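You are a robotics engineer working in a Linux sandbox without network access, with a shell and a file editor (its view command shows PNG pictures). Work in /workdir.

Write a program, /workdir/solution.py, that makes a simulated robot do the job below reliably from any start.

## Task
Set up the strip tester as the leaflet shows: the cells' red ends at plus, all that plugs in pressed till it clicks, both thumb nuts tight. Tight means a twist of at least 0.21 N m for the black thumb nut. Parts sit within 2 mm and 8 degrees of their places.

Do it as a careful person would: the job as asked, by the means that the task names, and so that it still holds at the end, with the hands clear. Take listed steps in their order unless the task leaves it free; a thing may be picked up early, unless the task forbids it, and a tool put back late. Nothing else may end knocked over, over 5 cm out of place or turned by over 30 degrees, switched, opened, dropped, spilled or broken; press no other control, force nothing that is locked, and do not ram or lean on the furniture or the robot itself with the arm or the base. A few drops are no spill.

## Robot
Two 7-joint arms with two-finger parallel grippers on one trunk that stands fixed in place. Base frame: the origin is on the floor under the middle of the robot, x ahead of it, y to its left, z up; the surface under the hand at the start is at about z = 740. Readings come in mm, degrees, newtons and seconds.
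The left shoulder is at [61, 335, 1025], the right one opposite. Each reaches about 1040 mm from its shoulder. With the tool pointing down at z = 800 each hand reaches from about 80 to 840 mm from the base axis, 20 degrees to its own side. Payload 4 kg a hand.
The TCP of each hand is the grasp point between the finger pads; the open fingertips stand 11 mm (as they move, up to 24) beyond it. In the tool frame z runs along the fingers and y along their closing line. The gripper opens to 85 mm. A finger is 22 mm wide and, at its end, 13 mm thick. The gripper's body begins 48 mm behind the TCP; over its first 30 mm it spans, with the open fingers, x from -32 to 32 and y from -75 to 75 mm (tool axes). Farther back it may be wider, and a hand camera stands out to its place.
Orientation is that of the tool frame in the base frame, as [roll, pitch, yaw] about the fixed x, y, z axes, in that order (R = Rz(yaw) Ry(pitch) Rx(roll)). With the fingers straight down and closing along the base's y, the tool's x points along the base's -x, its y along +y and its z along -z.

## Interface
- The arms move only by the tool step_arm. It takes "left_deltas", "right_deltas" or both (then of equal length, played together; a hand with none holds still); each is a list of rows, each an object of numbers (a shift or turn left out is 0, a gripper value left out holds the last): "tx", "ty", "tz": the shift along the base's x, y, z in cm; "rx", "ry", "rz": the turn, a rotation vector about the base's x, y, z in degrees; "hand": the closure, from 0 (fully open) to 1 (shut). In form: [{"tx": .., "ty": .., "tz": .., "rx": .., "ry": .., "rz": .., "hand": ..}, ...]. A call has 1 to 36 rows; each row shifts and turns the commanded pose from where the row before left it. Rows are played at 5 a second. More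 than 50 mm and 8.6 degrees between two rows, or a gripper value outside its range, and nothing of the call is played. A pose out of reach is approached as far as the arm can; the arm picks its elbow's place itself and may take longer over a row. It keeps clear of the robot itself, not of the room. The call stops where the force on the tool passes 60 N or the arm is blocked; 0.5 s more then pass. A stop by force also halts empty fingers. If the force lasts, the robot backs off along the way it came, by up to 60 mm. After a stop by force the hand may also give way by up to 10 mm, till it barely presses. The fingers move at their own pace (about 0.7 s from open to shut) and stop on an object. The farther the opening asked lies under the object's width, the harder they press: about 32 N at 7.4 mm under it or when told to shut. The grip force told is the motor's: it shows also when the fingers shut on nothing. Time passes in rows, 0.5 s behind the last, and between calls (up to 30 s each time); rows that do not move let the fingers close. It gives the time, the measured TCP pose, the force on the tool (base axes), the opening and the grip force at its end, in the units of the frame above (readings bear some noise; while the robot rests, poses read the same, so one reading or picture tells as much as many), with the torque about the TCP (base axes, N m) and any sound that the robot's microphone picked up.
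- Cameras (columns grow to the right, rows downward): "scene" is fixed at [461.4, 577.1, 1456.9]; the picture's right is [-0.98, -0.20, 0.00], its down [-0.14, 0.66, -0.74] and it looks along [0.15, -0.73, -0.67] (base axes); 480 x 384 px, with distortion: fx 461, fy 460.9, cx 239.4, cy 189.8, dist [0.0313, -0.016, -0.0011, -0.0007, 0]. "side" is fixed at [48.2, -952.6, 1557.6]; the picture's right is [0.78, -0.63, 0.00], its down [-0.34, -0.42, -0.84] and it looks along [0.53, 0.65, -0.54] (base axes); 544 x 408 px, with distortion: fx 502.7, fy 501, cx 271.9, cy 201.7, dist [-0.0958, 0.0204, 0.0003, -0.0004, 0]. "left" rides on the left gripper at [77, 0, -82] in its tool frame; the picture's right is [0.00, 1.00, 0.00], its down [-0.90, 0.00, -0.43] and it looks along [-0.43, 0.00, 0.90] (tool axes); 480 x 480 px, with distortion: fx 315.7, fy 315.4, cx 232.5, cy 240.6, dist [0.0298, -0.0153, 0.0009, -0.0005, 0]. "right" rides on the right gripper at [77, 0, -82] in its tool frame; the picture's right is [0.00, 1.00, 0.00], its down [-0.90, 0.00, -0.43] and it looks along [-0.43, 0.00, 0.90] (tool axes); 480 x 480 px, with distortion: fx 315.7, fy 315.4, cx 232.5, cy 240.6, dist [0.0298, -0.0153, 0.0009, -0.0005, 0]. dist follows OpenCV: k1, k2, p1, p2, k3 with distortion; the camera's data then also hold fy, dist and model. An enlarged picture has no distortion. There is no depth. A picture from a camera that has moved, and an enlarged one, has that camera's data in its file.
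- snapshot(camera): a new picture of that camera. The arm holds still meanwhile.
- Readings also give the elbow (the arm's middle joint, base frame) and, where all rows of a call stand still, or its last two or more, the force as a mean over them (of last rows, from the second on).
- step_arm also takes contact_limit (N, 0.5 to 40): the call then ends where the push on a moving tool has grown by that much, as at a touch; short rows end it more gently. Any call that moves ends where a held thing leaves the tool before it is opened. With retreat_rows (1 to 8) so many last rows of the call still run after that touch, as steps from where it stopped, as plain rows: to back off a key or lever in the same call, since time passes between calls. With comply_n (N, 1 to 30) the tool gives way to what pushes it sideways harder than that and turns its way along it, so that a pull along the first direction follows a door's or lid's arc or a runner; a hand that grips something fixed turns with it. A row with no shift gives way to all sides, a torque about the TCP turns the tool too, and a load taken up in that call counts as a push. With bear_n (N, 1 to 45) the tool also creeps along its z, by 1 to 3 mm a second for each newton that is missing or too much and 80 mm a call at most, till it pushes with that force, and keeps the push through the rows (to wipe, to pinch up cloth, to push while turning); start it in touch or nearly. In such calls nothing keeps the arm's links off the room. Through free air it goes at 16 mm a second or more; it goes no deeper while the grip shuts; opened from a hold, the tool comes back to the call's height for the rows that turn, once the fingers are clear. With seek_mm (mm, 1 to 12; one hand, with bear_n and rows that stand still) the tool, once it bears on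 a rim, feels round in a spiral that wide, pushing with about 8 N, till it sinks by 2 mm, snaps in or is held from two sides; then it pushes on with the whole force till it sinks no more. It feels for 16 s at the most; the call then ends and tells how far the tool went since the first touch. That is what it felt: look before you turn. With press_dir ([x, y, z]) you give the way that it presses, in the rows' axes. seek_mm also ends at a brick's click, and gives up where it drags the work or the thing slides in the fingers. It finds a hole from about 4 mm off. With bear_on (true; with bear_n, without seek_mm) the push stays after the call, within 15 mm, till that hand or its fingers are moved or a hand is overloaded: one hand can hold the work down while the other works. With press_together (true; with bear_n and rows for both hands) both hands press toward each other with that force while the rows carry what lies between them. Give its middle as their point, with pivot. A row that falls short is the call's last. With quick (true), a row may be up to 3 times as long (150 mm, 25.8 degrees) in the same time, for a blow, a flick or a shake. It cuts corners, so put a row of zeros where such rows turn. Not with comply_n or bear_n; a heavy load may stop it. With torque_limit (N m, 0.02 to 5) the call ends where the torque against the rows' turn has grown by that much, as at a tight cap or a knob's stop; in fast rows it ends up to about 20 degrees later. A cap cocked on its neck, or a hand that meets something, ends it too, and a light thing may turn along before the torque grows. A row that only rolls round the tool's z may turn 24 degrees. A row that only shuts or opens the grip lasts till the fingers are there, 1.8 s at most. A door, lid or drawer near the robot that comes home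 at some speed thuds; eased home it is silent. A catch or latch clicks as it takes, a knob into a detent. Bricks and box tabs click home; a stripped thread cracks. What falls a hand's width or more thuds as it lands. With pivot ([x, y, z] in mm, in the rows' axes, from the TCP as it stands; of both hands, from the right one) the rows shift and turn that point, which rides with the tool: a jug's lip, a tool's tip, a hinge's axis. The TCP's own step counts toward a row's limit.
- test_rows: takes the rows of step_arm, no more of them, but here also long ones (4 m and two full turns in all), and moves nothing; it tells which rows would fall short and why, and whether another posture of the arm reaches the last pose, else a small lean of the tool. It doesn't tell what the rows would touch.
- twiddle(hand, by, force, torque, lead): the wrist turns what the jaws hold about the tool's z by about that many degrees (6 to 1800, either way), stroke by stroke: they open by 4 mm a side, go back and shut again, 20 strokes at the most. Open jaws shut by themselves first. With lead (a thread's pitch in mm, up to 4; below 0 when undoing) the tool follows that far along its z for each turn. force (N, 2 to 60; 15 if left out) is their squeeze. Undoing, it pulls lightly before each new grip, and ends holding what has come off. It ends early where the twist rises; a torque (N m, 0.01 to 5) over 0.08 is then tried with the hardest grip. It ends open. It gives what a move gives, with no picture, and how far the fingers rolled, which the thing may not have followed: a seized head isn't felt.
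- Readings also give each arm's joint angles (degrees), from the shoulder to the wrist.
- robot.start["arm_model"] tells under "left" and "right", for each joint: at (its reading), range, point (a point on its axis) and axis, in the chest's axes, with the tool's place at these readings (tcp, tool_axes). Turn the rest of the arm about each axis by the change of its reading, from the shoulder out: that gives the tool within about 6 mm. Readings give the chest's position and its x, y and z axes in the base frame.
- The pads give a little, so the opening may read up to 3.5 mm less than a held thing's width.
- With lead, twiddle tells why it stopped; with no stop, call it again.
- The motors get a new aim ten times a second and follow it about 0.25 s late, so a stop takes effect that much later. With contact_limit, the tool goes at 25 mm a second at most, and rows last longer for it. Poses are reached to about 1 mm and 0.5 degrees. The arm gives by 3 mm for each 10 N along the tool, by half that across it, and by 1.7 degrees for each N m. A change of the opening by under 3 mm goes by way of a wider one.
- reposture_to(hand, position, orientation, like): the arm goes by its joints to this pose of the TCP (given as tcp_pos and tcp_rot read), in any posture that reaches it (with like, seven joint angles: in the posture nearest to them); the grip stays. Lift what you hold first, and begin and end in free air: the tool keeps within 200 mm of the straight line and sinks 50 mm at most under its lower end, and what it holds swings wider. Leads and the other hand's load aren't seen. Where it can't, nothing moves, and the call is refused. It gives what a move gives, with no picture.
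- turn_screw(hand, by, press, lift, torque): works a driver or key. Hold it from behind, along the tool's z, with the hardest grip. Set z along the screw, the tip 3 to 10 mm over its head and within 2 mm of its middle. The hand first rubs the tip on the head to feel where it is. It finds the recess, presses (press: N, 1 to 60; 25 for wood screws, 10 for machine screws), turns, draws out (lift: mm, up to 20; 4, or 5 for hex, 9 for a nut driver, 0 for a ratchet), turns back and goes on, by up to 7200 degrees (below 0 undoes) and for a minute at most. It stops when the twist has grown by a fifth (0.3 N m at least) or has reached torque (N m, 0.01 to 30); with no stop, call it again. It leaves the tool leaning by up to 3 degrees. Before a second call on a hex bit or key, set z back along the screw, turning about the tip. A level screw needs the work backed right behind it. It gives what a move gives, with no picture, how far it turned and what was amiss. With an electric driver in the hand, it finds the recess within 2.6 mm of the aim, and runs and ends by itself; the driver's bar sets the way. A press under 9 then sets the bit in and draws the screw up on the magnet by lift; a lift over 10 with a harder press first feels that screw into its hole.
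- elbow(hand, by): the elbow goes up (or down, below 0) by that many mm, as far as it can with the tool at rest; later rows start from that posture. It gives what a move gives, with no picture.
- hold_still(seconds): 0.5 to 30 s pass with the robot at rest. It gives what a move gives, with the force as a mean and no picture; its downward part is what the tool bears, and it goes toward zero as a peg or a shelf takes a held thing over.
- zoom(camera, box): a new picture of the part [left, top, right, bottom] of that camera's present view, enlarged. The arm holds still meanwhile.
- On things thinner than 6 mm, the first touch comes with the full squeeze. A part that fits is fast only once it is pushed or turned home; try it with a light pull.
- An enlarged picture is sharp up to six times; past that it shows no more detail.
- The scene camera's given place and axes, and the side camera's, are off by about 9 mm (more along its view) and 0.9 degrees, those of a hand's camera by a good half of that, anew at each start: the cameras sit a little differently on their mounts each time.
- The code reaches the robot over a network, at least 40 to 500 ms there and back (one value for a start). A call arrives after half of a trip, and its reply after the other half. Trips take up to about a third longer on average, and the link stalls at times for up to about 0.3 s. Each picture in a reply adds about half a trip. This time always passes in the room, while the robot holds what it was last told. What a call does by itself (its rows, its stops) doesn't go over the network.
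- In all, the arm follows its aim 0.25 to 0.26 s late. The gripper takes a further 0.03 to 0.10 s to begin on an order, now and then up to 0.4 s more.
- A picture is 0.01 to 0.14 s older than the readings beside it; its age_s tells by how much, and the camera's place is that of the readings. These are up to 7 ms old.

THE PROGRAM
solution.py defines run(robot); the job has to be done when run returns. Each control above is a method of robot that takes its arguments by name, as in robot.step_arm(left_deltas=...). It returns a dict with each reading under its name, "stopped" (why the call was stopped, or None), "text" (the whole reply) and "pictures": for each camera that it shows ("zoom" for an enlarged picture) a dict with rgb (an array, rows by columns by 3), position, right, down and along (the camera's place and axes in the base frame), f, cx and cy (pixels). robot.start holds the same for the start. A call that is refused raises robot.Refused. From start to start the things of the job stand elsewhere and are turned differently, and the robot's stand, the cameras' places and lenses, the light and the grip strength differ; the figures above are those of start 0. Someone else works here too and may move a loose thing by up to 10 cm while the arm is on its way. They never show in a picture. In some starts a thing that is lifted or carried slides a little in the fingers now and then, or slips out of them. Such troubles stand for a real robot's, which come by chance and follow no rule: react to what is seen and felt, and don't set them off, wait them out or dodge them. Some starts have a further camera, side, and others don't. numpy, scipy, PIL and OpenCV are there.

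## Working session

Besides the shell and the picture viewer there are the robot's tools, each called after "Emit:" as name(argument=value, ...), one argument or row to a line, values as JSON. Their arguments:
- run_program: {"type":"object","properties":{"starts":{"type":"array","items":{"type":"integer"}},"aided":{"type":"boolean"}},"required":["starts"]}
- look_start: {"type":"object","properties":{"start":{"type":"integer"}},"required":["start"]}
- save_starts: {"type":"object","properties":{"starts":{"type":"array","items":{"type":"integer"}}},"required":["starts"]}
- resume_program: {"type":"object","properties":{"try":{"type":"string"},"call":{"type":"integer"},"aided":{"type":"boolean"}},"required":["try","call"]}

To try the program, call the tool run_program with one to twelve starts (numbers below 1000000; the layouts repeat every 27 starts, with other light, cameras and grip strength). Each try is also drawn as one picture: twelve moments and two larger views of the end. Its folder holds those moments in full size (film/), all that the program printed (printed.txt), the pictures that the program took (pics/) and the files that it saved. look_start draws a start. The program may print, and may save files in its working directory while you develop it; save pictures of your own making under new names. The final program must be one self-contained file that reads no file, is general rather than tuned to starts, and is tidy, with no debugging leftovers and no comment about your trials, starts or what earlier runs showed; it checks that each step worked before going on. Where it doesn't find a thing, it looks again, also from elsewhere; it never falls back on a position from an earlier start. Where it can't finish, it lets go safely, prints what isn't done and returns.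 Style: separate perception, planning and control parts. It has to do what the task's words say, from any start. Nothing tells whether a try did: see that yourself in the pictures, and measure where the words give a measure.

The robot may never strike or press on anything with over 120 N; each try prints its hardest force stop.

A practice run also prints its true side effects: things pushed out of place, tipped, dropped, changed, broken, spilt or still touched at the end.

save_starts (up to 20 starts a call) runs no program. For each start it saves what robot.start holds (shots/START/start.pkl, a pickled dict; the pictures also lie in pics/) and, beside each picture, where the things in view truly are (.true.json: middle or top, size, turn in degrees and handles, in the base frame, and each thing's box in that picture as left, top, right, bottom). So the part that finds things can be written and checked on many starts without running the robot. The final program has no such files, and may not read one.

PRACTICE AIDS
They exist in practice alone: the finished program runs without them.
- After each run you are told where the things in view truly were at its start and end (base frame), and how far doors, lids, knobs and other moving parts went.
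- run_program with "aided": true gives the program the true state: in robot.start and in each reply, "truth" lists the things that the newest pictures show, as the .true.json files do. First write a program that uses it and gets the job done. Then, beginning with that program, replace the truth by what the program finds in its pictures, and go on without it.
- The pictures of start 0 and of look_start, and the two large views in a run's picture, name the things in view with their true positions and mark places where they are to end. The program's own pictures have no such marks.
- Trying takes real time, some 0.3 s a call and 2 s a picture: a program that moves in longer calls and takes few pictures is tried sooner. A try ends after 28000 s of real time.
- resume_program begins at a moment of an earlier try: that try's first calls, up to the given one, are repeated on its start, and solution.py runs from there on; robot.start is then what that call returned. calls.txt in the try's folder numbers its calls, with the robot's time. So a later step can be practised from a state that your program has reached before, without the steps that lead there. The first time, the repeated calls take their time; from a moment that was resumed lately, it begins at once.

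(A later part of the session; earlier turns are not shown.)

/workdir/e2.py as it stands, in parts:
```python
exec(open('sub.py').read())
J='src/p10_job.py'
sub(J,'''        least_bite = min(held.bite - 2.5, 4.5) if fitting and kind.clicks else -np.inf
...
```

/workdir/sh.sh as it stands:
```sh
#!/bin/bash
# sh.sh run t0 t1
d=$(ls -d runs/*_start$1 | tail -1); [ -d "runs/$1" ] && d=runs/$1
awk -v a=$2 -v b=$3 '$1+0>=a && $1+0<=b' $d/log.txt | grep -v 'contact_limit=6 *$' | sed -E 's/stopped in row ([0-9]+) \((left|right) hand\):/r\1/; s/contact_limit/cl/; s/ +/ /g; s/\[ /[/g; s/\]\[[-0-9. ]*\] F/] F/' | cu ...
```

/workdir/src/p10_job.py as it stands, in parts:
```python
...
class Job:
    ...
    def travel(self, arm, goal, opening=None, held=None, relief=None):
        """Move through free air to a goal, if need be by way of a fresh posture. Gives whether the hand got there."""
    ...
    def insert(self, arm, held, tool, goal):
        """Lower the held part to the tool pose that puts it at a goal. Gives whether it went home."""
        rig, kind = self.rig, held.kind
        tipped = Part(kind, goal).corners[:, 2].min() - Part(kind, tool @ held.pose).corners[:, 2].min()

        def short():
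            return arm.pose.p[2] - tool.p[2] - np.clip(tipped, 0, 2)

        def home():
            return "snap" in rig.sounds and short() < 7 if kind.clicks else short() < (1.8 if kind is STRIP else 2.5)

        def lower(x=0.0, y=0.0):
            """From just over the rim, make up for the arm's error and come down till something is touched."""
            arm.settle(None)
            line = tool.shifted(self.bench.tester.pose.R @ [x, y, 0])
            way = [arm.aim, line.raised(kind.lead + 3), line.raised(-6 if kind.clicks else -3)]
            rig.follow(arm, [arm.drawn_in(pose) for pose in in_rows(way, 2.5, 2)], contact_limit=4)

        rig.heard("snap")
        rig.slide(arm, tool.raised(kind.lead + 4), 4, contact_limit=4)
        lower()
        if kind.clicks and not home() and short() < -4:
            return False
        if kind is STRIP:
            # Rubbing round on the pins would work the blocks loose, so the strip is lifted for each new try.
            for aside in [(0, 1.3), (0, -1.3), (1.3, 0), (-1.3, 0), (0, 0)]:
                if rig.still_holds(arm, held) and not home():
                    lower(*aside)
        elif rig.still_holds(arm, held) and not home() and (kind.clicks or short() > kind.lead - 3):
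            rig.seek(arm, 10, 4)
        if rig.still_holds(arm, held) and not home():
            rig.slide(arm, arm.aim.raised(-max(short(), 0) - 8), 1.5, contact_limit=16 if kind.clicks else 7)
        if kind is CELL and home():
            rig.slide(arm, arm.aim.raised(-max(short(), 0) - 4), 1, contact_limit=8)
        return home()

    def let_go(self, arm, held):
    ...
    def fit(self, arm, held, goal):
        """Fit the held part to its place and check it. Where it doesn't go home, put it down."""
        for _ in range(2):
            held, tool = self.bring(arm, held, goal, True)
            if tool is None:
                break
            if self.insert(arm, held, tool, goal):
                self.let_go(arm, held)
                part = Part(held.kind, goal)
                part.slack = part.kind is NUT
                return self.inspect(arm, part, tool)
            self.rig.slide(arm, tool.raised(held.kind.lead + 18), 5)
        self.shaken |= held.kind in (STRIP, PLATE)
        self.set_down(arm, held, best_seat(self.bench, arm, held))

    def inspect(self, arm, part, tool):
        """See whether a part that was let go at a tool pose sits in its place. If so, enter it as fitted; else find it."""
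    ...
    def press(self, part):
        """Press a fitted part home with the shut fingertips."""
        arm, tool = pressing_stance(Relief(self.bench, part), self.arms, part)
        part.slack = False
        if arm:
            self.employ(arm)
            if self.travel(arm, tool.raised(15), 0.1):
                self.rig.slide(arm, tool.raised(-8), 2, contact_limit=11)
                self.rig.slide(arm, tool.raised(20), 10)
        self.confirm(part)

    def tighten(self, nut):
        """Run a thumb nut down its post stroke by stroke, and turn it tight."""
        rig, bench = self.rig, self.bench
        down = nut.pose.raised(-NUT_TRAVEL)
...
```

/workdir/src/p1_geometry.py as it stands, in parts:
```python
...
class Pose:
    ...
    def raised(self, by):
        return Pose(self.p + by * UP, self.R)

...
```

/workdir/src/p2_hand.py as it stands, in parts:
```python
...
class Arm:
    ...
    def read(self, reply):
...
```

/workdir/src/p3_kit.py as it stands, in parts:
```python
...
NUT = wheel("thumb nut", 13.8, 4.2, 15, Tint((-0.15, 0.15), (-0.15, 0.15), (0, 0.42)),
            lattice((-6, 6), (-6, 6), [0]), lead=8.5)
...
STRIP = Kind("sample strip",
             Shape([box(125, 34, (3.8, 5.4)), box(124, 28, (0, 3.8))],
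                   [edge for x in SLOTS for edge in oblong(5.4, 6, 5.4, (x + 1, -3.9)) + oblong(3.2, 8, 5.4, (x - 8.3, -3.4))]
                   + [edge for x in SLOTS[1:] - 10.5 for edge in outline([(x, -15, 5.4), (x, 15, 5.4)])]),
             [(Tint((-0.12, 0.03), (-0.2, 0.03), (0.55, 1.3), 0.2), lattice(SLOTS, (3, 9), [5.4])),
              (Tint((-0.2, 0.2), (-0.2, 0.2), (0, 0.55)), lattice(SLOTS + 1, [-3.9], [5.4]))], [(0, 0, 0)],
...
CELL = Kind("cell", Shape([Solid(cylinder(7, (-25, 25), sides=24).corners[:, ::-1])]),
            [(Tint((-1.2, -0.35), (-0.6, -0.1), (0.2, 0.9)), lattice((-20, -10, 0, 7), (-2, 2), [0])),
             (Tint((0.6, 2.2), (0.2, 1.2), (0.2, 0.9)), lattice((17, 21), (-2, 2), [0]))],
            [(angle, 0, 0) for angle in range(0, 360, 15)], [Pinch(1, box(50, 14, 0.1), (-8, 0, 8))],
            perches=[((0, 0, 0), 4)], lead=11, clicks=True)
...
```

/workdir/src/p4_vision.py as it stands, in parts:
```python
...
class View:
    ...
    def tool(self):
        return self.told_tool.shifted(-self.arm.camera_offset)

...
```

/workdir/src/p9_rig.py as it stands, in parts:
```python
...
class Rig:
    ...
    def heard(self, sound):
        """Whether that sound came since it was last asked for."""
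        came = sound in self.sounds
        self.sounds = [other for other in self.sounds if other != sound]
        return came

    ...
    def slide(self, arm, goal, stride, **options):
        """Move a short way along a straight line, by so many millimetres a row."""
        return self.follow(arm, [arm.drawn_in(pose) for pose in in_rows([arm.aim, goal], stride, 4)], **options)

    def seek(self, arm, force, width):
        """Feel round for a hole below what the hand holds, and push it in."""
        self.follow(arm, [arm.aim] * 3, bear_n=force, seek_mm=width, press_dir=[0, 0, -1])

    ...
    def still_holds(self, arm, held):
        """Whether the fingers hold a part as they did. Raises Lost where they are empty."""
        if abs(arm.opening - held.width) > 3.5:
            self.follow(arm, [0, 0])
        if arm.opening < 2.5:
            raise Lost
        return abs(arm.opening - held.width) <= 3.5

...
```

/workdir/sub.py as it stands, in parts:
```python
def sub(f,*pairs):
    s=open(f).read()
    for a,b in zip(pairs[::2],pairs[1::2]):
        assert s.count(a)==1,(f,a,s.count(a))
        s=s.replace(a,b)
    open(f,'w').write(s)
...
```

```bash
cd /workdir && cp -r src src_old8 && cat > e1.py <<'EOF'
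exec(open('sub.py').read())
sub('src/p10_job.py',
'''        def home():
            return "snap" in rig.sounds and short() < 7 if kind.clicks else short() < (1.8 if kind is STRIP else 2.5)
''',
'''        def latched():
            return kind.clicks and "snap" in rig.sounds

        def down():
            return short() < (7 if latched() else 1.8 if kind is STRIP else 2.5)
''',
'''        if kind.clicks and not home() and short() < -4:''',
'''        if kind.clicks and not latched() and short() < -4:''',
'''                if rig.still_holds(arm, held) and not home():
                    lower(*aside)
        elif rig.still_holds(arm, held) and not home() and (kind.clicks or short() > kind.lead - 3):
            rig.seek(arm, 10, 4)
        if rig.still_holds(arm, held) and not home():
            rig.slide(arm, arm.aim.raised(-max(short(), 0) - 8), 1.5, contact_limit=16 if kind.clicks else 7)
        if kind is CELL and home():
            rig.slide(arm, arm.aim.raised(-max(short(), 0) - 4), 1, contact_limit=8)
        return home()
''',
'''                if rig.still_holds(arm, held) and not down():
                    lower(*aside)
        elif rig.still_holds(arm, held) and not down() and (kind.clicks or short() > kind.lead - 3):
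            rig.seek(arm, 10, 4)
        if rig.still_holds(arm, held) and not (down() and latched() == kind.clicks):
            rig.slide(arm, arm.aim.raised(-max(short(), 0) - 8), 1.5, contact_limit=16 if kind.clicks else 7)
        if kind is CELL and latched():
            rig.slide(arm, arm.aim.raised(-max(short(), 0) - 4), 1, contact_limit=8)
        return down()
''',
'''puts it at a goal. Gives whether it went home."""''',
'''puts it at a goal. Gives whether it went all the way down."""''',
'''                part.slack = part.kind is NUT
                return self.inspect(arm, part, tool)''',
'''                part.slack = part.kind is NUT or part.kind.clicks and not self.rig.heard("snap")
                return self.inspect(arm, part, tool)''',
'''            if self.travel(arm, tool.raised(15), 0.1):
                self.rig.slide(arm, tool.raised(-8), 2, contact_limit=11)
                self.rig.slide(arm, tool.raised(20), 10)
''',
'''            if self.travel(arm, tool.raised(15), 0.1):
                self.rig.heard("snap")
                for force in (11, 18):
                    self.rig.slide(arm, tool.raised(-12), 2, contact_limit=force)
                    self.rig.slide(arm, tool.raised(8), 10)
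                    if self.rig.heard("snap"):
                        break
''')
EOF
cat sub.py; python3 e1.py; cat src/p8_plan.py
```

```text
def sub(f,*pairs):
    s=open(f).read()
    for a,b in zip(pairs[::2],pairs[1::2]):
        assert s.count(a)==1,(f,a,s.count(a))
        s=s.replace(a,b)
    open(f,'w').write(s)
def cut(f,a,b,new):
    s=open(f).read();i=s.index(a);j=s.index(b,i) if b else len(s)
    open(f,'w').write(s[:i]+new+s[j:])
# ======================================================================================
# Planning: grasps, routes and viewpoints
# ======================================================================================

BLOCKED = 60.0
REGRASP = 5.0
STEEPEST_LEAN = 63.0
STROKE_STEP = 8


class Relief:
    """The heights of everything on the bench, for telling how much room the hand has."""

    RADII = np.array([0, 1, 2, 3, 5, 7, 10, 14, 20, 30])

    def __init__(self, bench, without=None, sleeved=()):
        """without is a thing to leave out; so are the posts inside the sleeved poses."""
        self.bench = bench
        things = [thing for thing in bench.fixed + bench.loose if thing is not without]
        heights = np.maximum(bench.heights(things), bench.clutter)
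        for pose in sleeved:
            cv2.circle(heights, tuple(map(int, bench.cells(pose.p)[::-1])), 7, DECK, -1)
        fragile = grown(bench.heights([thing for thing in bench.fitted if thing.kind.clicks and thing is not without]), 1)
        self.layers = [np.maximum(heights, fragile) + 0.3]
        for inner, outer in zip(self.RADII[:-2], self.RADII[1:-1]):
            self.layers.append(grown(self.layers[-1], outer, inner) + np.float32(0.7 * (outer - inner)))

    def crowding(self, tools, points, pads):
        """The cost of each tool pose for how near it brings the hand to the table and to things."""
        def cost(world):
            height, cells = world[..., 2], self.bench.cells(world)
            pose, point = np.nonzero(height < self.layers[-1][cells])
            near = cells[0][pose, point], cells[1][pose, point]
            room = self.RADII[sum(height[pose, point] >= layer[near] for layer in self.layers)]
            each = np.interp(room - pads[point], [-9, -4, 0, 1, 2, 3, 5, 7, 10, 14], [45, 22, 9, 6, 3, 1.6, 0.7, 0.35, 0.15, 0])
            each[room == 0] = BLOCKED
            worst = np.zeros(len(world))
            np.maximum.at(worst, pose, each)
            over_table = (height - 0.4 * pads).min(1) - TABLE
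            return (0.004 * np.bincount(pose, each, len(world)) + worst
                    + np.interp(over_table, [0.5, 0.9, 1.5, 2.5, 4], [9 * BLOCKED, 4, 1.2, 0.4, 0]))

        return tools.measure(points, cost)

    def shortfall(self, tools, points, margin=20):
        """How far tool poses must rise for the points that ride with them to pass everything by a margin."""
        def rise(world):
            return (np.maximum(layer[self.bench.cells(world)], TABLE + 0.7 * margin) - world[..., 2]).max(-1)

        layer = self.layers[np.searchsorted(self.RADII, margin)]
        return tools.measure(points, rise) if tools.p.ndim > 1 else rise(tools.apply(points))


class Grasps:
    """Ways to hold a part: tool poses in the part's frame, with the widths held and costs for a poor hold."""

    def __init__(self, poses, widths, costs):
        self.poses, self.widths, self.costs = poses, np.asarray(widths, float), np.asarray(costs, float)

    def __getitem__(self, index):
        return Grasps(self.poses[index], self.widths[index], self.costs[index])


def pinch_grasps(kind, pinch):
    """The grasps on one pair of faces, without those that the part's symmetry repeats."""
    middle, half = (pinch.low + pinch.high) / 2, (pinch.high - pinch.low) / 2
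    closing, along = np.eye(3)[pinch.axis], np.eye(3)[1 - pinch.axis]
    width, length, height = 2 * half @ closing, half @ along, half[2]
    face = np.array([middle + u * along + v * UP for u in np.linspace(-length, length, int(1.5 * length) + 1)
                     for v in np.linspace(-height, height, int(1.5 * height) + 1)])
    turned, poses = [], []
    for angle, sign in itertools.product(np.radians(np.arange(0, 360, 10)), (1, -1)):
        inward = np.sin(angle) * along - np.cos(angle) * UP
        R = np.c_[np.cross(sign * closing, inward), sign * closing, inward]
        if any(np.abs(alike - R).max((1, 2)).min() < 1e-3 for alike in turned):
            continue
        turned.append(kind.turns.R @ R)
        depth = height * abs(np.cos(angle)) + min(length, PAD_HALF_WIDTH + 2) * abs(np.sin(angle))
        for slide in pinch.slides:
            past = (slide - np.clip(slide, -length, length)) * np.sin(angle)
            poses += [Pose(middle + slide * along + (tip - past - fingertip(width)) * inward, R)
                      for tip in np.linspace(-0.5 * depth, depth + 6, 11)]
    poses = Pose.stack(poses)

    def contact(on_pad):
        short = fingertip(width) - on_pad[..., 2]
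        touch = np.clip(np.minimum(np.minimum(short, 34 - short), PAD_HALF_WIDTH - np.abs(on_pad[..., 0])) / 3, 0, 1) + 1e-9
        return np.c_[touch @ face, touch.sum(1)]

    moment, area = np.hsplit(poses.inverse().measure(face, contact), [3])
    centre, hold = moment / area, np.minimum(area[:, 0] / (0.75 * area.max()), 1)
    lopsided = np.abs((centre - kind.shape.centre) @ along) / (5 + 0.45 * length)
    points, pads = hand_points(round(width + 2))
    near = np.flatnonzero(points[:, 2] > -95)[::3]
    usable = hold > 0.18
    usable[usable] = poses[usable].measure(points[near], lambda placed: (kind.shape.distance(placed) - 0.5 * pads[near]).min(1)) > 0
    return Grasps(poses, np.full(len(hold), width), 4 * (1 - hold) ** 3 + lopsided ** 2)[usable]


@functools.lru_cache(maxsize=None)
def grasps_of(kind):
    sets = [pinch_grasps(kind, pinch) for pinch in kind.pinches]
    poses = Pose(np.vstack([grasps.poses.p for grasps in sets]), np.vstack([grasps.poses.R for grasps in sets]))
    return Grasps(poses, np.concatenate([grasps.widths for grasps in sets]), np.concatenate([grasps.costs for grasps in sets]))


def with_crowding(base, tools, widths, relief, keeps):
    """Costs of tool poses that hold these widths, with their crowding added.

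    The hand is checked ever more finely, and each time only so many poses are kept in each column.
    """
    costs = base.copy()
    for stride, kept in zip((23, 5, 1), keeps):
        for width in np.unique(widths):
            chosen = np.isfinite(costs) & (widths == width)
            points, pads = hand_points(round(width + 6), round(width))
            costs[chosen] = base[chosen] + relief.crowding(tools[chosen], points[::stride], pads[::stride])
        costs[(costs > base + 2 * BLOCKED) | (costs.argsort(0).argsort(0) >= kept)] = np.inf
    return costs


def stances(arm, kind, pose, grasps, relief, fitting=False, rough=False):
    """For each grasp, the cost and tool pose of the arm's best way to hold a part that has this pose.

    fitting is true where the pose is the part's place on the tester. rough checks fewer points of the hand.
    """
    tools = (pose @ kind.turns)[:, None] @ grasps.poses[None]
    costs = np.full(tools.p.shape[:2], np.inf)
    index = np.nonzero(tools.R[..., 2, 2] < -np.cos(np.radians(STEEPEST_LEAN)))
    if len(index[0]):
        rise, centre = kind.lead + 4 if fitting else 10, pose.apply(kind.shape.centre)
        pivot = np.r_[centre[:2], pose.apply(kind.shape.corners)[:, 2].min()] if fitting else centre
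        raised, tipped = arm.eased(tools[index].raised(rise), pivot + rise * UP)
        tool = raised.raised(-rise)
        cost = (arm.strain(raised) + np.where(tipped < (9 if fitting else 12), (tipped / (2 if fitting else 3)) ** 2, np.inf)
                + (angle_between(tool.R[..., 2], -UP) / 45) ** 2 + np.abs(arm.posture(tool)[2] - arm.joints[6]) / 700)
        tools.p[index], tools.R[index], costs[index] = tool.p, tool.R, cost
        costs = with_crowding(costs, tools, grasps.widths, relief, (8, 2) if rough else (12, 3, 1))
    best = costs.argmin(0), np.arange(costs.shape[1])
    return costs[best], tools[best]


class Move:
    """One carry: the arm, the part, the tool pose and width to take it with, and where it goes.

    Without a goal the part is only fetched to some free spot, however it comes to sit in the fingers.
    """

    def __init__(self, cost, arm, part, pick, width, goal=None, fitting=False):
        self.cost, self.arm, self.part, self.pick, self.width = cost, arm, part, pick, width
        self.goal, self.fitting = goal, fitting


def cheapest(moves):
    return min((move for move in moves if move and np.isfinite(move.cost)), key=lambda move: move.cost, default=None)


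def direct_move(bench, arms, parts, goals, busy, fitting=True):
    """The cheapest move that takes one of the parts straight to one of the goals, or None. busy is the arm at work."""
    kind, moves = parts[0].kind, []
    relief = Relief(bench, parts[0] if len(parts) == 1 else None, goals * (fitting and kind is SLEEVE))
    grasps = grasps_of(kind)
    puts = {arm: np.array([stances(arm, kind, goal, grasps, relief, fitting)[0] for goal in goals]) + grasps.costs
            for arm in arms}
    for part in parts:
        relief = Relief(bench, part)
        for arm, put in puts.items():
            useful = np.flatnonzero(put.min(0) < min(put.min() + 20, 3 * BLOCKED))
            if len(useful):
                costs, picks = stances(arm, kind, part.pose, grasps[useful], relief)
                costs = costs + put[:, useful] + 0.6 * (arm is not busy)
                goal, best = np.unravel_index(costs.argmin(), costs.shape)
                moves.append(Move(costs[goal, best], arm, part, picks[best], grasps.widths[useful[best]], goals[goal], fitting))
    return cheapest(moves)


def loose_holds(part, R):
    """The holds that a tool, turned so, can take on a part, whether or not they are on two faces.

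    Gives rows of the TCP's place from the part's middle in the tool's axes, the width, and a cost for a poor hold.
    """
    shape, local = part.kind.shape, Pose(part.centre, R).inverse() @ part.pose
    corners = local.apply(shape.corners)
    xs, zs = np.arange(corners[:, 0].min() - 17, corners[:, 0].max() + 18), np.arange(corners[:, 2].min(), corners[:, 2].max() + 5)[:42]
    x, z = np.meshgrid(xs, zs, indexing="ij")
    windows = np.arange(11, len(xs) - 11, 4)[:, None] + np.arange(-11, 12)
    sides = [np.max([solid.top(Pose([0, 0, 500], turn([90 * sign, 0, 0])) @ local, x, -sign * z) for solid in shape.solids[:3]], 0)[windows] - 500
             for sign in (1, -1)]
    (high, *higher), (low, *lower) = ([np.maximum.accumulate(side[:, k:23 - k].max(1), 1)[:, 4 - k:len(zs) - k] for k in (0, 2, 4)] for side in sides)
    width = high + low
    slope, taper = width - higher[0] - lower[0], np.minimum(width - higher[1] - lower[1], 8)
    i, j = np.nonzero((width > 4) & (width < 70) & (slope < 2.2) & (np.arange(width.shape[1]) % 2 == 0))
    touch = [(side[i] > outer[i, j, None, None] - 1) & (zs <= zs[4 + j, None, None]) for side, outer in zip(sides, (high, low))]
    one, other = (np.c_[(mask.sum(2) * xs[windows[i]]).sum(1), 0 * i, mask.sum(1) @ zs] / mask.sum((1, 2))[:, None] for mask in touch)
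    lever = (one + other) / 2 @ np.cross(R[2], [0, 1, 0]) / (10 + 0.4 * shape.radius)
    cost = slope[i, j] ** 2 + taper[i, j] / 4 + 2 * lever ** 2 + 5 * ((one - other) ** 2).sum(1) / width[i, j] ** 2
    return np.c_[xs[windows[i, 11]], (high - low)[i, j] / 2, zs[4 + j] - fingertip(width[i, j]), width[i, j], cost]


def fetching_move(bench, arms, part, busy):
    """The cheapest way to get hold of a part anyhow, so as to fetch it out of a tight place; or None."""
    longest = part.pose.R[:, np.ptp(part.kind.body, axis=0).argmax()]
    turns = about_z(np.degrees(np.arctan2(longest[1], longest[0]))) @ attitudes(15, (15, 30, 45, 58))
    holds = [loose_holds(part, R) for R in turns]
    R, holds = np.repeat(turns, list(map(len, holds)), 0), np.vstack(holds)
    tools, widths = Pose(part.centre, R) @ Pose(holds[:, :3]), 2 * np.ceil(holds[:, 3] / 2)
    relief, moves = Relief(bench, part), []
    for arm in arms:
        costs = holds[:, 4] + arm.strain(tools.raised(10)) + (angle_between(R[:, :, 2], -UP) / 45) ** 2 + 0.6 * (arm is not busy)
        costs = with_crowding(costs, tools, widths, relief, (3000, 300, 1))
        moves.append(Move(costs.min() + 3 * REGRASP, arm, part, tools[costs.argmin()], widths[costs.argmin()]))
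    return cheapest(moves)


def rest_poses(bench, part, rests):
    """Poses in which a part could be put down: the given ones, turned all round, on the roomiest spots among the things."""
    kind, things = part.kind, [thing for thing in bench.fixed + bench.loose if thing is not part]
    free = np.maximum(bench.heights(things), bench.clutter) == 0
    within = np.zeros(bench.SIZE, np.uint8)
    cv2.fillConvexPoly(within, cv2.convexHull(np.stack(bench.cells(bench.extent)[::-1], 1)), 1)
    room = np.minimum(cv2.distanceTransform(free.astype(np.uint8), cv2.DIST_L2, 3),
                      cv2.distanceTransform(within, cv2.DIST_L2, 3) * 2 + 15 * within)
    spots = 5 * np.argwhere(room[::5, ::5] > 12) + bench.corner
    poses, alike = [], []
    for rest, heading in itertools.product(rests, range(0, 360, 30)):
        pose = Pose(R=about_z(heading)) @ rest
        if len(spots) and not any(np.abs(R - pose.R).max((1, 2)).min() < 1e-3 for R in alike):
            alike.append(pose.R @ kind.turns.R)
            space = room[bench.cells(spots[:, None] + pose.apply(kind.body)[:, :2])].min(1)
            merit = np.minimum(space, 40) - 0.04 * np.linalg.norm(spots - bench.tester.pose.apply([-170, 0, 0])[:2], axis=1)
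            merit[space < 6] = -np.inf
            for _ in range(3):
                if np.isfinite(merit.max()):
                    poses.append(pose.shifted([*spots[merit.argmax()], 0]))
                    merit[np.linalg.norm(spots - spots[merit.argmax()], axis=1) < 110] = -np.inf
    return poses


def seat_poses(bench, part):
    """Poses in which a part could be put back on its holder, if no other part is in the way there."""
    poses = [holder.pose @ seat for holder in bench.fixtures for seat in SEATS.get((part.kind, holder.kind), [])]
    taken = grown(bench.heights([other for other in bench.loose if other is not part]), 3) > TABLE + 10
    return [pose for pose in poses if not taken[bench.cells(Part(part.kind, pose).tops)].any()]


def spare_stance(bench, arm, held):
    """The best tool pose for putting down what the hand holds, in the attitude that it has; or None."""
    relief, part = Relief(bench), Part(held.kind, arm.pose @ held.pose)
    tips = arm.pose.apply(hand_points(round(arm.opening))[0])[:, 2].min()
    rest = held.kind.resting(turn_vector(part.pose.R), max(part.corners[:, 2].min() - tips + 3, 0))
    tools = [pose @ held.pose.inverse() for pose in rest_poses(bench, part, [rest])]
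    tools += [tool.swung(about_z(angle), tool.apply(held.centre)) for tool in tools for angle in (90, 180, 270)
              if angle == 180 or held.kind.shape.radius < 30]
    if not tools:
        return None
    tools = Pose.stack(tools)
    costs = arm.strain(tools.raised(20)) + relief.crowding(tools, *bulk([arm.opening, arm.opening + 12]))
    costs += np.linalg.norm(tools.p - arm.pose.p, axis=1) / 200 + np.linalg.norm(tools.R - arm.pose.R, axis=(1, 2)) / 2
    return tools[costs.argmin()] if costs.min() < BLOCKED else None


def staged_move(bench, arms, part, goals, busy):
    """The first move of the cheapest way to a goal on which the part is put down and taken anew, or None."""
    kind, relief = part.kind, Relief(bench, part, goals * (part.kind is SLEEVE))
    tumbled = (part.pose @ kind.turns).tilt.min() > 45
    rests = rest_poses(bench, part, [kind.upright] + kind.tumbles * int(tumbled)) + seat_poses(bench, part)
    if not rests:
        return None
    grasps = grasps_of(kind)[::2]

    def holds(pose, **options):
        return np.concatenate([stances(arm, kind, pose, grasps, relief, **options)[0] + grasps.costs / 2 for arm in arms])

    between = np.array([holds(rest, rough=True) for rest in rests])
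    onward = (between + np.min([holds(goal, fitting=True) for goal in goals], axis=0)).min(1) + REGRASP
    onward = np.minimum(onward, (between + (between + onward[:, None]).min(0)).min(1) + REGRASP)
    costs, moves = (between + holds(part.pose)).min(1) + onward, []
    for index in np.argsort(costs)[:2]:
        move = np.isfinite(costs[index]) and direct_move(bench, arms, [part], [rests[index]], busy, False)
        if move:
            move.cost += onward[index]
            moves.append(move)
    return cheapest(moves)


def cramped(bench, arms, part):
    """Whether there is no good way to take a part by two of its faces where it lies."""
    grasps, relief = grasps_of(part.kind), Relief(bench, part)
    return min((stances(arm, part.kind, part.pose, grasps, relief)[0] + grasps.costs).min() for arm in arms) > 6


def best_move(bench, arms, parts, goals, busy, direct=True):
    """The next move toward getting one of the parts to one of the goals, or None. Unless direct, it ends on the table."""
    move = direct_move(bench, arms, parts, goals, busy) if direct else None
    if not move or move.cost > 10:
        move = cheapest([move, *[staged_move(bench, arms, part, goals, busy) for part in parts[:2]]])
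    if not move or move.cost > 3 * REGRASP:
        move = cheapest([move, *[fetching_move(bench, arms, part, busy) for part in parts[:2] if cramped(bench, arms, part)]])
    return move
```

```bash
cd /workdir && ./sh.sh 226 660 800 230 | head -70
```

```text
 660.1 . lower R 27 [754.6 -152.2 804.5] y-120 l[5 9] e [0.4 0.8 1.8] 0.4 F [0.1 3.6 0.1] T [1 1 -1] w17.1/42 sw9 cl=4 
 660.1 insert -> True
 662.2 . release R 6 [754.1 -153.4 837.8] y-120 l[5 9] e [-0.4 -1.0 2.6] 0.2 F [0.1 -1.3 -0.2] T [-2 1 2] w31.3/0 sw9 
 664.5 . travel R 5 [749.3 -163.3 890.8] y-120 l[5 9] e [0.2 -1.4 1.0] 0.2 F [0.2 -0.1 -0.7] T [0 0 0] w31.3/0 sw10 8,60,-8,38,-0,76,48 
 664.5 ~ sight spacer sleeve v72 s0.93 c1.00 [0.1 -0.6 0.0][-0.0 0.0 0.1]
 664.5 plan#13 1.5s
 664.5 TAKE <move 3.2 R <spacer sleeve [772.5 -348.9 756.5] t0 h-2 s0.79> pick [768.4 -352.8 780.2] y-137 l[22 21] w18 to [759.5 63.6 790.5] fit>
 668.9 . travel R 7 [747.5 -373.2 858.9] y-137 l[22 20] e [0.9 0.2 1.8] 0.2 F [0.6 -0.1 -0.6] T [1 3 -3] w36.1/0 sw17 -24,53,-20,70,-13,43,66 
 668.9 ~ sight spacer sleeve v73 s0.65 c1.00 [0.1 0.5 0.0][-0.0 0.0 0.3]
 668.9 EXAMINE <spacer sleeve [772.7 -348.4 756.5] t0 h-1 s0.65>
 671.1 . travel R 4 [714.8 -451.5 929.2] y-140 l[18 31] e [2.7 2.5 3.6] 0.2 F [-0.1 -0.9 0.3] T [1 0 0] w85.0/0 sw18 -35,54,-22,56,-19,68,69 
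 671.1 PARK R None True
 675.3 . park R 15 [377.6 -471.3 1025.3] y-70 l[0 0] e [-2.4 -1.3 -4.7] 0.2 F [-0.1 0.0 0.3] T [-1 -4 1] w85.0/0 sw6 
 677.3 REPOSTURE_TO [array([-32.4, 7.6, -9.8, 101.6, 1.4, 71.0, 132.1])] None
 677.3 park -> True
 681.4 . travel R 15 [709.7 -455.6 925.3] y-140 l[18 31] e [-2.4 -1.6 -0.3] 0.3 F [1.1 0.4 -1.1] T [1 -1 1] w85.0/0 sw3 -28,52,-3,58,-35,72,78 
 684.4 . travel R 9 [699.9 -390.4 948.8] y-100 l[21 12] e [0.5 -0.6 1.7] 0.5 F [0.8 0.3 0.3] T [-4 2 0] w85.0/0 sw3 -15,38,-3,76,-19,49,103 
 686.5 . travel R 4 [735.5 -326.6 959.6] y-100 l[10 -6] e [0.2 -0.8 -0.6] 0.3 F [-0.1 0.1 -0.8] T [-1 1 -3] w85.0/0 sw8 7,48,11,51,-2,71,80 
 689.6 . travel R 9 [751.7 -384.9 962.3] y-140 l[6 10] e [-0.1 0.4 1.9] 0.1 F [0.8 1.0 0.1] T [2 2 -3] w85.0/0 sw6 -7,57,9,30,-19,89,52 
 689.6 hunt#2 v74+4 r12 9s <spacer sleeve [772.6 -348.9 756.5] t0 h162 s0.85>
 689.6 examine -> True
 689.6 take -> None
 689.6 plan#14 1.6s
 689.6 TAKE <move 3.1 R <spacer sleeve [772.6 -348.9 756.5] t0 h162 s0.85> pick [768.4 -352.7 780.2] y-138 l[22 20] w18 to [759.5 63.6 790.5] fit>
 702.6 . travel R 4 [748.1 -372.0 857.9] y-138 l[22 20] e [2.0 0.7 0.8] 0.0 F [0.7 1.1 0.4] T [-9 3 -2] w36.4/0 sw4 -11,50,7,72,-42,48,83 
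 702.6 ~ sight spacer sleeve v78 s0.69 c1.00 [0.3 -0.5 0.0][0.0 -0.0 -0.0]
 704.5 . travel R 4 [769.0 -350.5 805.8] y-138 l[22 20] e [0.3 2.7 0.6] 0.2 F [-0.1 0.7 0.3] T [-2 -1 1] w36.4/0 sw5 -9,56,7,69,-45,44,84 
 706.4 . slide R 6 [768.5 -354.6 780.8] y-138 l[22 20] e [-0.2 -1.4 0.6] 0.2 F [0.2 0.1 0.2] T [-2 1 -1] w36.4/0 sw4 cl=5 
 707.6 . take R 1 [768.5 -354.6 780.8] y-138 l[22 20] e [-0.1 -0.9 0.4] 0.1 F [-0.1 -0.3 0.0] T [3 0 0] w17.1/42 sw4 
 708.8 . slide R 3 [768.0 -354.4 785.7] y-138 l[22 20] e [-0.6 -0.3 -0.9] 0.1 F [-1.2 0.1 -0.6] T [1 2 3] w17.1/42 sw3 cl=12 
 710.1 . slide R 3 [767.2 -354.2 807.2] y-138 l[22 20] e [-1.1 0.0 -1.0] 0.0 F [-0.9 -0.1 -0.7] T [-2 -1 -1] w17.1/41 sw4 
 710.1 take -> <spacer sleeve [-6.3 -0.9 24.4] t150 h180 s0.69>
 710.1 FIT R <spacer sleeve [-6.3 -0.9 24.4] t150 h180 s0.69> [759.5 63.6 790.5]
 714.1 . travel R 14 [757.9 56.3 893.6] y-105 l[8 29] e [0.1 -0.7 3.8] 0.2 F [1.7 0.0 -0.1] T [0 5 -1] w17.1/42 sw2 21,66,5,30,-32,68,63 
 714.1 ~ inhand spacer sleeve v79 s0.90 [-6.0 0.4 9.3][-0.2 169.4 0.3]
 717.2 . travel R 5 [754.6 51.2 896.0] y-105 l[11 39] e [-1.1 -0.3 -3.1] 0.2 F [0.0 -0.4 -0.1] T [-2 -4 -2] w17.1/42 sw2 16,61,-1,46,-41,56,78 
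 717.2 ~ inhand spacer sleeve v80 s0.94 [-1.2 0.1 1.4][0.0 0.1 0.0]
 717.2 INSERT R <spacer sleeve [-13.5 0.5 35.1] t41 h0 s0.94> [755.6 51.5 826.0] [759.5 63.6 790.5]
 719.3 . slide R 3 [755.7 52.3 885.9] y-105 l[10 39] e [0.1 0.8 -1.1] 0.3 F [-0.7 0.5 -0.8] T [1 -1 -2] w17.1/42 sw3 cl=4 
 721.2 . lower R 27 [756.3 51.7 881.2] y-105 l[11 39] e [0.7 0.2 58.2] 0.7 F [0.0 -0.6 1.2] T [-2 0 1] w17.1/42 sw3 cl=4 STOP:r6 TOUCH
 726.6 . seek R 3 [755.2 48.1 866.7] y-105 l[12 40] e [-1.1 -3.6 -14.5] 0.5 F [0.9 0.6 1.2] T [-9 -6 -4] w17.1/42 sw5 bear_n=10 seek_mm=4 STOP:r3 it sank and bears again, or is held from two sides; the commanded pose is now t
 728.4 . slide R 33 [755.3 48.4 866.4] y-105 l[12 40] e [0.1 0.3 48.4] 0.1 F [0.3 0.9 0.9] T [-9 1 0] w17.1/42 sw5 cl=7 STOP:r6 TOUCH
 728.4 insert -> False
 730.5 . slide R 7 [755.6 49.7 900.7] y-105 l[11 39] e [-0.0 -1.8 -0.3] 0.3 F [-0.4 0.4 -0.3] T [3 -2 -1] w17.1/42 sw4 
 731.9 . travel R 2 [755.7 50.8 901.4] y-105 l[11 39] e [-0.5 -0.6 0.4] 0.2 F [0.5 0.7 0.2] T [1 4 2] w17.1/41 sw4 15,61,-2,46,-40,56,77 
 731.9 ~ inhand spacer sleeve v81 s0.91 [0.2 0.3 0.1][0.0 -0.2 0.0]
 731.9 INSERT R <spacer sleeve [-13.3 0.3 35.2] t41 h-0 s0.91> [755.8 51.2 825.9] [759.5 63.6 790.5]
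 734.3 . slide R 4 [755.9 51.2 886.3] y-105 l[11 39] e [0.1 0.0 -0.6] 0.1 F [0.1 -0.5 0.6] T [4 -3 0] w17.1/42 sw4 cl=4 
 736.1 . lower R 27 [755.3 52.2 881.4] y-105 l[11 39] e [-0.5 1.0 58.5] 0.1 F [-0.3 -1.2 0.1] T [-4 -3 0] w17.1/41 sw5 cl=4 STOP:r6 TOUCH
 741.5 . seek R 3 [755.1 47.7 866.9] y-105 l[11 40] e [-0.2 -4.5 -14.5] 1.2 F [1.1 0.8 1.4] T [-7 1 2] w17.1/42 sw6 bear_n=10 seek_mm=4 STOP:r3 it sank and bears again, or is held from two sides; the commanded pose is now t
 743.4 . slide R 33 [755.2 48.1 866.4] y-105 l[11 40] e [0.1 0.4 48.5] 0.1 F [0.6 1.1 0.2] T [-5 -1 -2] w17.1/42 sw6 cl=7 STOP:r6 TOUCH
 743.4 insert -> False
 745.4 . slide R 7 [755.8 51.4 901.8] y-105 l[10 39] e [-0.0 0.2 0.9] 0.2 F [-0.3 0.1 -0.1] T [3 1 3] w17.1/42 sw5 
 745.4 SET_DOWN R <spacer sleeve [-13.3 0.3 35.2] t41 h-0 s0.91> None
 748.4 . travel R 8 [513.0 26.7 823.0] y-75 l[-11 40] e [-0.1 -5.8 1.1] 0.2 F [-0.4 -0.1 0.3] T [2 2 3] w17.1/42 sw16 6,52,-19,88,-38,46,115 
 748.4 PARK R <spacer sleeve [-13.3 0.3 35.2] t41 h-0 s0.91> True
 752.6 . park R 15 [378.4 -465.4 1024.9] y-70 l[0 0] e [-1.6 4.6 -5.1] 0.4 F [-0.1 0.2 -0.1] T [-2 -1 -1] w17.1/42 sw1 
 753.9 REPOSTURE_TO [array([-27.4, 7.2, -3.9, 102.0, 0.3, 70.8, 133.3])] None
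 753.9 park -> True
 758.1 . travel R 15 [509.8 31.9 823.5] y-75 l[-11 39] e [-3.3 -0.6 1.6] 0.2 F [-0.5 -0.3 0.7] T [1 -2 -1] w17.1/42 sw23 3,54,-27,88,-29,42,108 
 761.9 . slide R 18 [515.7 32.6 790.7] y-75 l[-11 39] e [2.6 0.1 10.8] 0.2 F [0.7 0.4 -0.4] T [3 -1 0] w17.1/42 sw23 cl=3 STOP:r16 TOUCH
 763.7 . release R 4 [515.6 31.6 805.9] y-75 l[-11 39] e [-0.1 -1.0 0.2] 0.1 F [-0.5 1.2 0.0] T [1 -7 4] w35.1/0 sw22 
 763.7 EXAMINE <spacer sleeve [512.6 45.0 755.3] t180 h105 s1.00> 35
 765.9 . travel R 5 [512.4 -75.3 923.9] y-80 l[0 36] e [-0.0 1.4 -0.5] 0.2 F [0.0 0.1 0.2] T [2 1 2] w85.3/0 sw17 -9,35,-27,99,-29,44,108 
 769.8 . travel R 13 [475.6 23.8 958.8] y-20 l[10 6] e [1.4 0.1 -0.1] 0.4 F [0.2 -0.2 -0.4] T [4 2 -2] w85.3/0 sw11 31,29,-17,87,14,54,108 
 772.6 . travel R 8 [510.0 46.7 963.4] y-60 l[0 0] e [-2.1 0.8 -0.2] 0.2 F [-0.1 -0.1 -1.0] T [-1 1 0] w85.3/0 sw8 36,42,-8,60,5,78,77 
 775.2 . travel R 7 [556.7 -27.8 947.2] y-80 l[-12 21] e [1.9 -0.3 1.2] 0.3 F [-0.7 0.5 0.2] T [6 -4 2] w85.3/0 sw11 12,45,-14,64,-15,76,82 
 775.2 hunt#3 v82+4 r35 15s <spacer sleeve [510.4 47.8 756.5] t0 h-50 s0.86>
 775.2 examine -> True
 775.2 plan#15 1.9s
```

```bash
cd /workdir && export OMP_NUM_THREADS=1 OPENBLAS_NUM_THREADS=1 && cat sf.py && python3 sf.py 226:view79,view80,view81,view78 ; cat src/p6b_hunt.py
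```

```text
exec(open('rl.py').read())
# sf.py START:v,v,... START:h3 ...
o=[];lab=[];S=int(os.environ.get('S',280))
for a in sys.argv[1:]:
    d,items=a.split(':');r=Run(d)
    for it in items.split(','):
        if it[0]=='h':
            ps=r.hunt_pics(int(it[1:]),size=S);o+=ps;lab+=[f'{d} {it}']*len(ps)
        elif it[0]=='r':
            o.append(cv2.resize((255*(r.view(int(it[1:])).rgb[:,:,::-1]/255.)**.75).astype('u1'),(S,S),interpolation=cv2.INTER_AREA));lab.append(f'{d} {it}')
        else:
            f=[f for f in r.fits if f['v'][0]==int(it)][-1];v=r.view(int(it))
            o.append(cv2.resize(overlay(v,[(BY[f['kind']].shape,Pose(*f['b']))]),(S,S),interpolation=cv2.INTER_AREA));lab.append(f"{d} v{it} {f['by'][:6]} {f['s']:.2f}")
montage(o,'v/a.png',int(os.environ.get('C',5)),1,lab)
@functools.lru_cache(maxsize=None)
def aspects(kind):
    """Directions all round a part; for each, the edge samples that show best from there, and which tint points show."""
    shape, k = kind.shape, np.arange(240) + 0.5
    z = 1 - 2 * k / len(k)
    directions = np.c_[np.sqrt(1 - z * z) * np.cos(2.39996 * k), np.sqrt(1 - z * z) * np.sin(2.39996 * k), z]
    size = np.minimum([solid.radius / 10 for solid in shape.solids] + [0.8], 1)[shape.owner] ** 2
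    chosen, shown = [], []
    for direction in directions:
        index, rim = shape.visible_edges(shape.centre + 400 * direction)
        axis = np.abs(shape.tangents[index]).argmax(1)
        weight = (0.4 + rim) * size[index] * np.linalg.norm(np.cross(shape.tangents[index], direction), axis=1)
        weight /= np.bincount(axis, weight)[axis] ** 0.4 + 1e-6
        shown.append([swatch[2] for swatch in kind.swatches(shape.centre + 400 * direction)])
        chosen.append(index[np.searchsorted(np.cumsum(weight), (np.arange(32) + 0.5) / 32 * weight.sum())])
    return (directions, np.float32(shape.points - shape.centre)[chosen], np.float32(shape.tangents)[chosen],
            [np.float32(masks) for masks in zip(*shown)])


class Hunt:
    """A search for a part that may lie in any attitude: many poses are drawn, scored in all views, and bred.

    The poses place the part's middle, not its origin. ground gives the height of what lies under points, if it rests.
    """

    def __init__(self, kind, views, centre, ground=None):
        self.kind, self.ground, self.random = kind, ground, np.random.default_rng(0)
        self.maps = [self.prepare(view, centre) for view in views]

    def prepare(self, view, centre):
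        """The camera's matrix and eye, and images of cover, tints and edges (blurred three ways), a millimetre to a pixel."""
        size = int(PICTURE_SIZE * min(1 / view.scale(centre), 1))
        colours, clear = (cv2.resize(image, (size, size), interpolation=cv2.INTER_AREA) for image in (view.colours, view.clear))
        clear = cv2.erode(clear, np.ones((3, 3)), borderValue=0).astype(np.float32)
        field = edge_field(cv2.GaussianBlur(colours, (0, 0), 0.6)) * clear[..., None]
        fields = [cv2.GaussianBlur(field, (0, 0), blur) * (0.5 + blur) for blur in (3, 1.8, 1)]
        fields = [(f / np.maximum(np.linalg.norm(f, axis=2, keepdims=True), 1)).view(np.complex64).ravel() for f in fields]
        tints = [(cv2.GaussianBlur(tint.likeness(colours), (0, 0), 1.5) * clear).ravel() for tint, _ in self.kind.tints]
        lens = np.c_[np.diag(view.focal), view.centre + 0.5] * size / PICTURE_SIZE
        return np.vstack([lens, UP]) @ view.pose.R.T, view.pose.p, size, clear.ravel(), tints, fields

    @staticmethod
    def pixels(points, size):
        """Columns, rows and flat indices of points that were put through a camera's matrix."""
        u, v = (points[..., k] / np.maximum(points[..., 2], 1) for k in (0, 1))
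        return u, v, np.clip(v, 0, size - 1).astype(np.int32) * size + np.clip(u, 0, size - 1).astype(np.int32)

    def glow(self, points):
        """How much the views agree that points have the part's main colour."""
        total = cover = 0.0
        for matrix, eye, size, clear, tints, _ in self.maps:
            index = self.pixels((points - eye) @ matrix.T, size)[2]
            total, cover = total + tints[0][index], cover + clear[index]
        return total / (cover + 0.5)

    def score(self, poses, level):
        """How well poses fit the views, with the edges at one level of sharpness."""
        kind = self.kind
        directions, points, tangents, shown = aspects(kind)
        sums = np.zeros((len(kind.tints) + 1, 2, len(poses.p)))
        for matrix, eye, size, clear, tints, fields in self.maps:
            aspect = (np.einsum("ni,nij->nj", eye - poses.p, poses.R) @ directions.T).argmax(1)
            axes = np.swapaxes(matrix @ poses.R, 1, 2).astype(np.float32)
            middle = ((poses.p - eye) @ matrix.T).astype(np.float32)[:, None]
            u, v, index = self.pixels(points[aspect] @ axes + middle, size)
            along = tangents[aspect] @ axes
            across = (along[..., 0] - u * along[..., 2]) + 1j * (along[..., 1] - v * along[..., 2])
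            response = (fields[level][index] * across * across).real / (across.real ** 2 + across.imag ** 2 + 1e-6)
            sums[0] += response.mean(1), clear[index].mean(1)
            for k, (_, inside) in enumerate(kind.tints):
                index = self.pixels((inside - kind.shape.centre).astype(np.float32) @ axes + middle, size)[2]
                sums[k + 1] += (tints[k][index] * shown[k][aspect]).sum(1), (clear[index] * shown[k][aspect]).sum(1)
        sums[2:, 0] += 1
        fits = sums[1:, 0] / (sums[1:, 1] + 1)
        colour = (0.1 + 0.9 * fits[0]) * np.prod(0.35 + 0.65 * fits[1:], axis=0)
        return sums[0, 0] / (sums[0, 1] + 0.8) * colour / (1 + (self.sinking(poses) / 9) ** 2 if self.ground else 1)

    def sinking(self, poses):
        """How deep poses put the part into the ground; below zero where they leave it in the air."""
        body = poses.apply(self.kind.body[None] - self.kind.shape.centre)
        return (self.ground(body) - body[..., 2]).max(1)

    def draw(self, spots, count):
        """Random poses that rest on the ground near the spots: half of them in any attitude, the others nearly flat."""
        kind, random = self.kind, self.random
        rests = np.array([rest.R for rest in [kind.upright, *kind.tumbles]])[random.integers(len(kind.tumbles) + 1, size=count)]
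        sway = np.minimum(25 / kind.gyration, 3) * random.choice([0.02, 0.15, 0.5, 1], (count, 1)) * random.normal(size=(count, 3))
        R = Rotation.from_rotvec(random.uniform(0, 2 * np.pi, (count, 1)) * UP).as_matrix() @ rests @ Rotation.from_rotvec(sway).as_matrix()
        poses = Pose(np.c_[spots[random.integers(len(spots), size=count)] + random.uniform(-2, 2, (count, 2)), np.zeros(count)], R)
        return poses.shifted(self.sinking(poses)[:, None] * UP)

    def breed(self, poses, level, step):
        """Each pose or the best of its variations, by about step millimetres; and the scores."""
        noise = self.random.normal(size=(len(poses.p), 12, 6)) * self.random.uniform(0.2, 1, (len(poses.p), 12, 1)) * step
        noise[:, 0] = 0
        R = poses.R[:, None] @ Rotation.from_rotvec((noise[..., 3:] / self.kind.gyration).reshape(-1, 3)).as_matrix().reshape(-1, 12, 3, 3)
        shift = (poses.R[:, None] @ (noise[..., :3] * (1 + np.ptp(self.kind.body, axis=0) / 80))[..., None])[..., 0] * 0.7
        brood = Pose((poses.p[:, None] + shift).reshape(-1, 3), R.reshape(-1, 3, 3))
        scores = self.scores(brood, level).reshape(-1, 12)
        return brood[12 * np.arange(len(scores)) + scores.argmax(1)], scores.max(1)

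    def scores(self, poses, level):
        return np.concatenate([self.score(poses[first:first + 2000], level) for first in range(0, len(poses.p), 2000)])

    def fittest(self, poses, scores, count):
        """The best poses, but only one of those that are nearly alike, and not all from one place."""
        order = np.argsort(-scores)[:20 * count]
        axes = poses.R[order] * (np.abs(self.kind.turns.R.diagonal(0, 1, 2)).min(0) > 0.9) * self.kind.gyration[::-1]
        keys = np.c_[poses.p[order], np.abs(axes).reshape(-1, 9), 9 * np.sign(axes[:, :, 2])] / 6
        order = order[np.sort(np.unique(keys.round(), axis=0, return_index=True)[1])]
        crowd, merit = collections.Counter(), []
        for index, key in zip(order, map(tuple, (poses.p[order, :2] / 30).round())):
            crowd[key] += 1
            merit.append(scores[index] / (1 + crowd[key] / count))
        return poses[order[np.argsort(merit)[::-1][:count]]]

    def run(self, centre, reach):
        """The likeliest poses of the part within reach of a place."""
        grid = level_grid(*[np.arange(c - reach, c + reach + 1, 3) for c in centre[:2]], 0).reshape(-1, 3)
        glow = np.max([self.glow(grid + (self.ground(grid) + lift)[:, None] * UP) for lift in (4, 10, 17, 25, 35)], axis=0)
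        spots = grid[glow > 0.55 * glow.max(), :2]
        if glow.max() < 0.25:
            return []
        poses = [self.draw(spots, 10000) for _ in range(int(np.clip(len(spots) / 25, 6, 40)))]
        poses = Pose(np.vstack([batch.p for batch in poses]), np.vstack([batch.R for batch in poses]))
        scores = self.scores(poses, 0)
        for count, level, step in [(3000, 0, 4), (2000, 0, 3.5), (1200, 0, 3), (800, 1, 2.5), (500, 1, 2), (300, 1, 2), (200, 1, 1.5),
                                   (120, 2, 1.5), (80, 2, 1), (60, 2, 1), (60, 2, 0.7)]:
            poses, scores = self.breed(self.fittest(poses, scores, count), level, step)
        poses = self.fittest(poses, scores, 12) @ Pose(-self.kind.shape.centre)
        return [poses[k] for k in range(len(poses.p))]


def steady(part, ground):
    """Whether the part rests on the ground without sinking in, with its middle between the places where it touches."""
    overturn = Pose([0, 0, 2000], turn([180, 0, 0]))
    under = Part(part.kind, overturn @ part.pose).tops
    under = overturn.local(under[under[:, 2] > 0])
    gaps = under[:, 2] - np.array([ground(under + [x, y, 0]) for x, y in both_signs(3, 3)])
    touching = under[gaps.min(0) < 3, :2].astype(np.float32)
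    return (len(touching) > 0 and gaps.max(0).min() > -3
            and cv2.pointPolygonTest(cv2.convexHull(touching), tuple(part.centre[:2]), True) > -2)


def likeliest(kind, views, centre, reach, ground, known, guesses=()):
    """Where the views may show such a part within reach of a place, apart from the known things: the best first."""
    if len(views) < 2:
        return []
    flat = Levels(views, centre, [reach + kind.shape.radius] * 2).candidates(kind, [kind.upright, *kind.tumbles, *kind.perches], 30)
    flat = [pose for _, pose in flat if not any(map(Part(kind, pose).overlaps, known))][:4]
    blockers = [thing.placed for thing in known]
    parts = [settle(Part(kind, pose), views, blockers) for pose in [*guesses, *flat, *Hunt(kind, views, centre, ground).run(centre, reach)]]
    for part in parts:
        part.score *= 1 if laid_flat(kind, part.pose) else 0.87 if steady(part, ground) else 0.75
    found = []
    for part in sorted(parts, key=lambda part: -part.score):
        if part.score > FOUND and not any(map(part.overlaps, known + found)):
            found.append(part)
    return found


def seen_in_hand(held, view):
    """The held part as a view shows it. Where it doesn't fit well, it's looked for as if it had slid in the fingers."""
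    kind, shape, tool = held.kind, held.kind.shape, view.tool
    down = unit(-tool.R[2] * [1, 0, 1])
    axes = tool.R @ turn_between(UP, down)

    def fitted(guess, across, along, swing, aside=0.0):
        """The part near a guess, and how many of its edge samples the picture bears out."""
        pose = fit_pose(shape, tool @ guess, [view], [across, 0.3, along, 0.5, swing, 0.5], (1.5, 1, 0.7), axes, aside=aside)
        support, samples = edge_support(shape, pose, [view], (), 0.6)
        return Held(kind, tool.inverse() @ pose, support if samples > 15 else 1.0), support * samples

    def merit(other):
        """The score, less what speaks against such a move: parts slide down, and seldom up or aside."""
        shift = other.centre - held.centre
        odd = other.pose.gap(held.pose)[1] + max(shift @ down, -3 * shift @ down) + 6 * np.linalg.norm(np.cross(shift, down))
        return other.score - min(0.01 * odd, 0.3)

    seen, evidence = fitted(held.pose, 0.5, 0.5, 2)
    if seen.score > 0.92:
        return seen
    pad = np.array([0, 0, fingertip(held.width) - 5])
    swung = Pose.stack([held.pose.swung(turn([0, angle, 0]), pad) for angle in np.arange(-180, 180, 120 / max(shape.radius, 20))])
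    shifts = lattice(range(-16, 17, 2) if shape.radius < 50 else [0], [0], range(-6, 27, 2)) @ turn_between(UP, down).T
    slid = Pose((swung.p[:, None] + shifts).reshape(-1, 3), np.repeat(swung.R, len(shifts), 0))
    scores = Hunt(kind, [view], tool.apply(held.centre)).scores(tool @ slid @ Pose(shape.centre), 1)
    others = ([fitted(held.pose.shifted(depth * down), 0.4, 1, 2, aside)
               for depth in (-3, 0, 2, 4, 6, 8, 10, 13) for aside in (-1.2, 0, 1.2)]
              + [fitted(slid[k], 3, 3, 6) for k in np.argsort(-scores)[:10]])
    needed = np.clip(seen.score + 0.3, 0.75, 0.85)
    return max([seen, *[other for other, hits in others if other.score > needed and hits > max(0.85 * evidence, 15)]], key=merit)Traceback (most recent call last):
  File "/workdir/sf.py", line 12, in <module>
    f=[f for f in r.fits if f['v'][0]==int(it)][-1];v=r.view(int(it))
                                       ~~~^^^^
ValueError: invalid literal for int() with base 10: 'view79'
```

```bash
cd /workdir && export OMP_NUM_THREADS=1 OPENBLAS_NUM_THREADS=1 && S=380 C=3 python3 sf.py 226:r79,r80,r81,79,80,81
```

```text
(no output)
```

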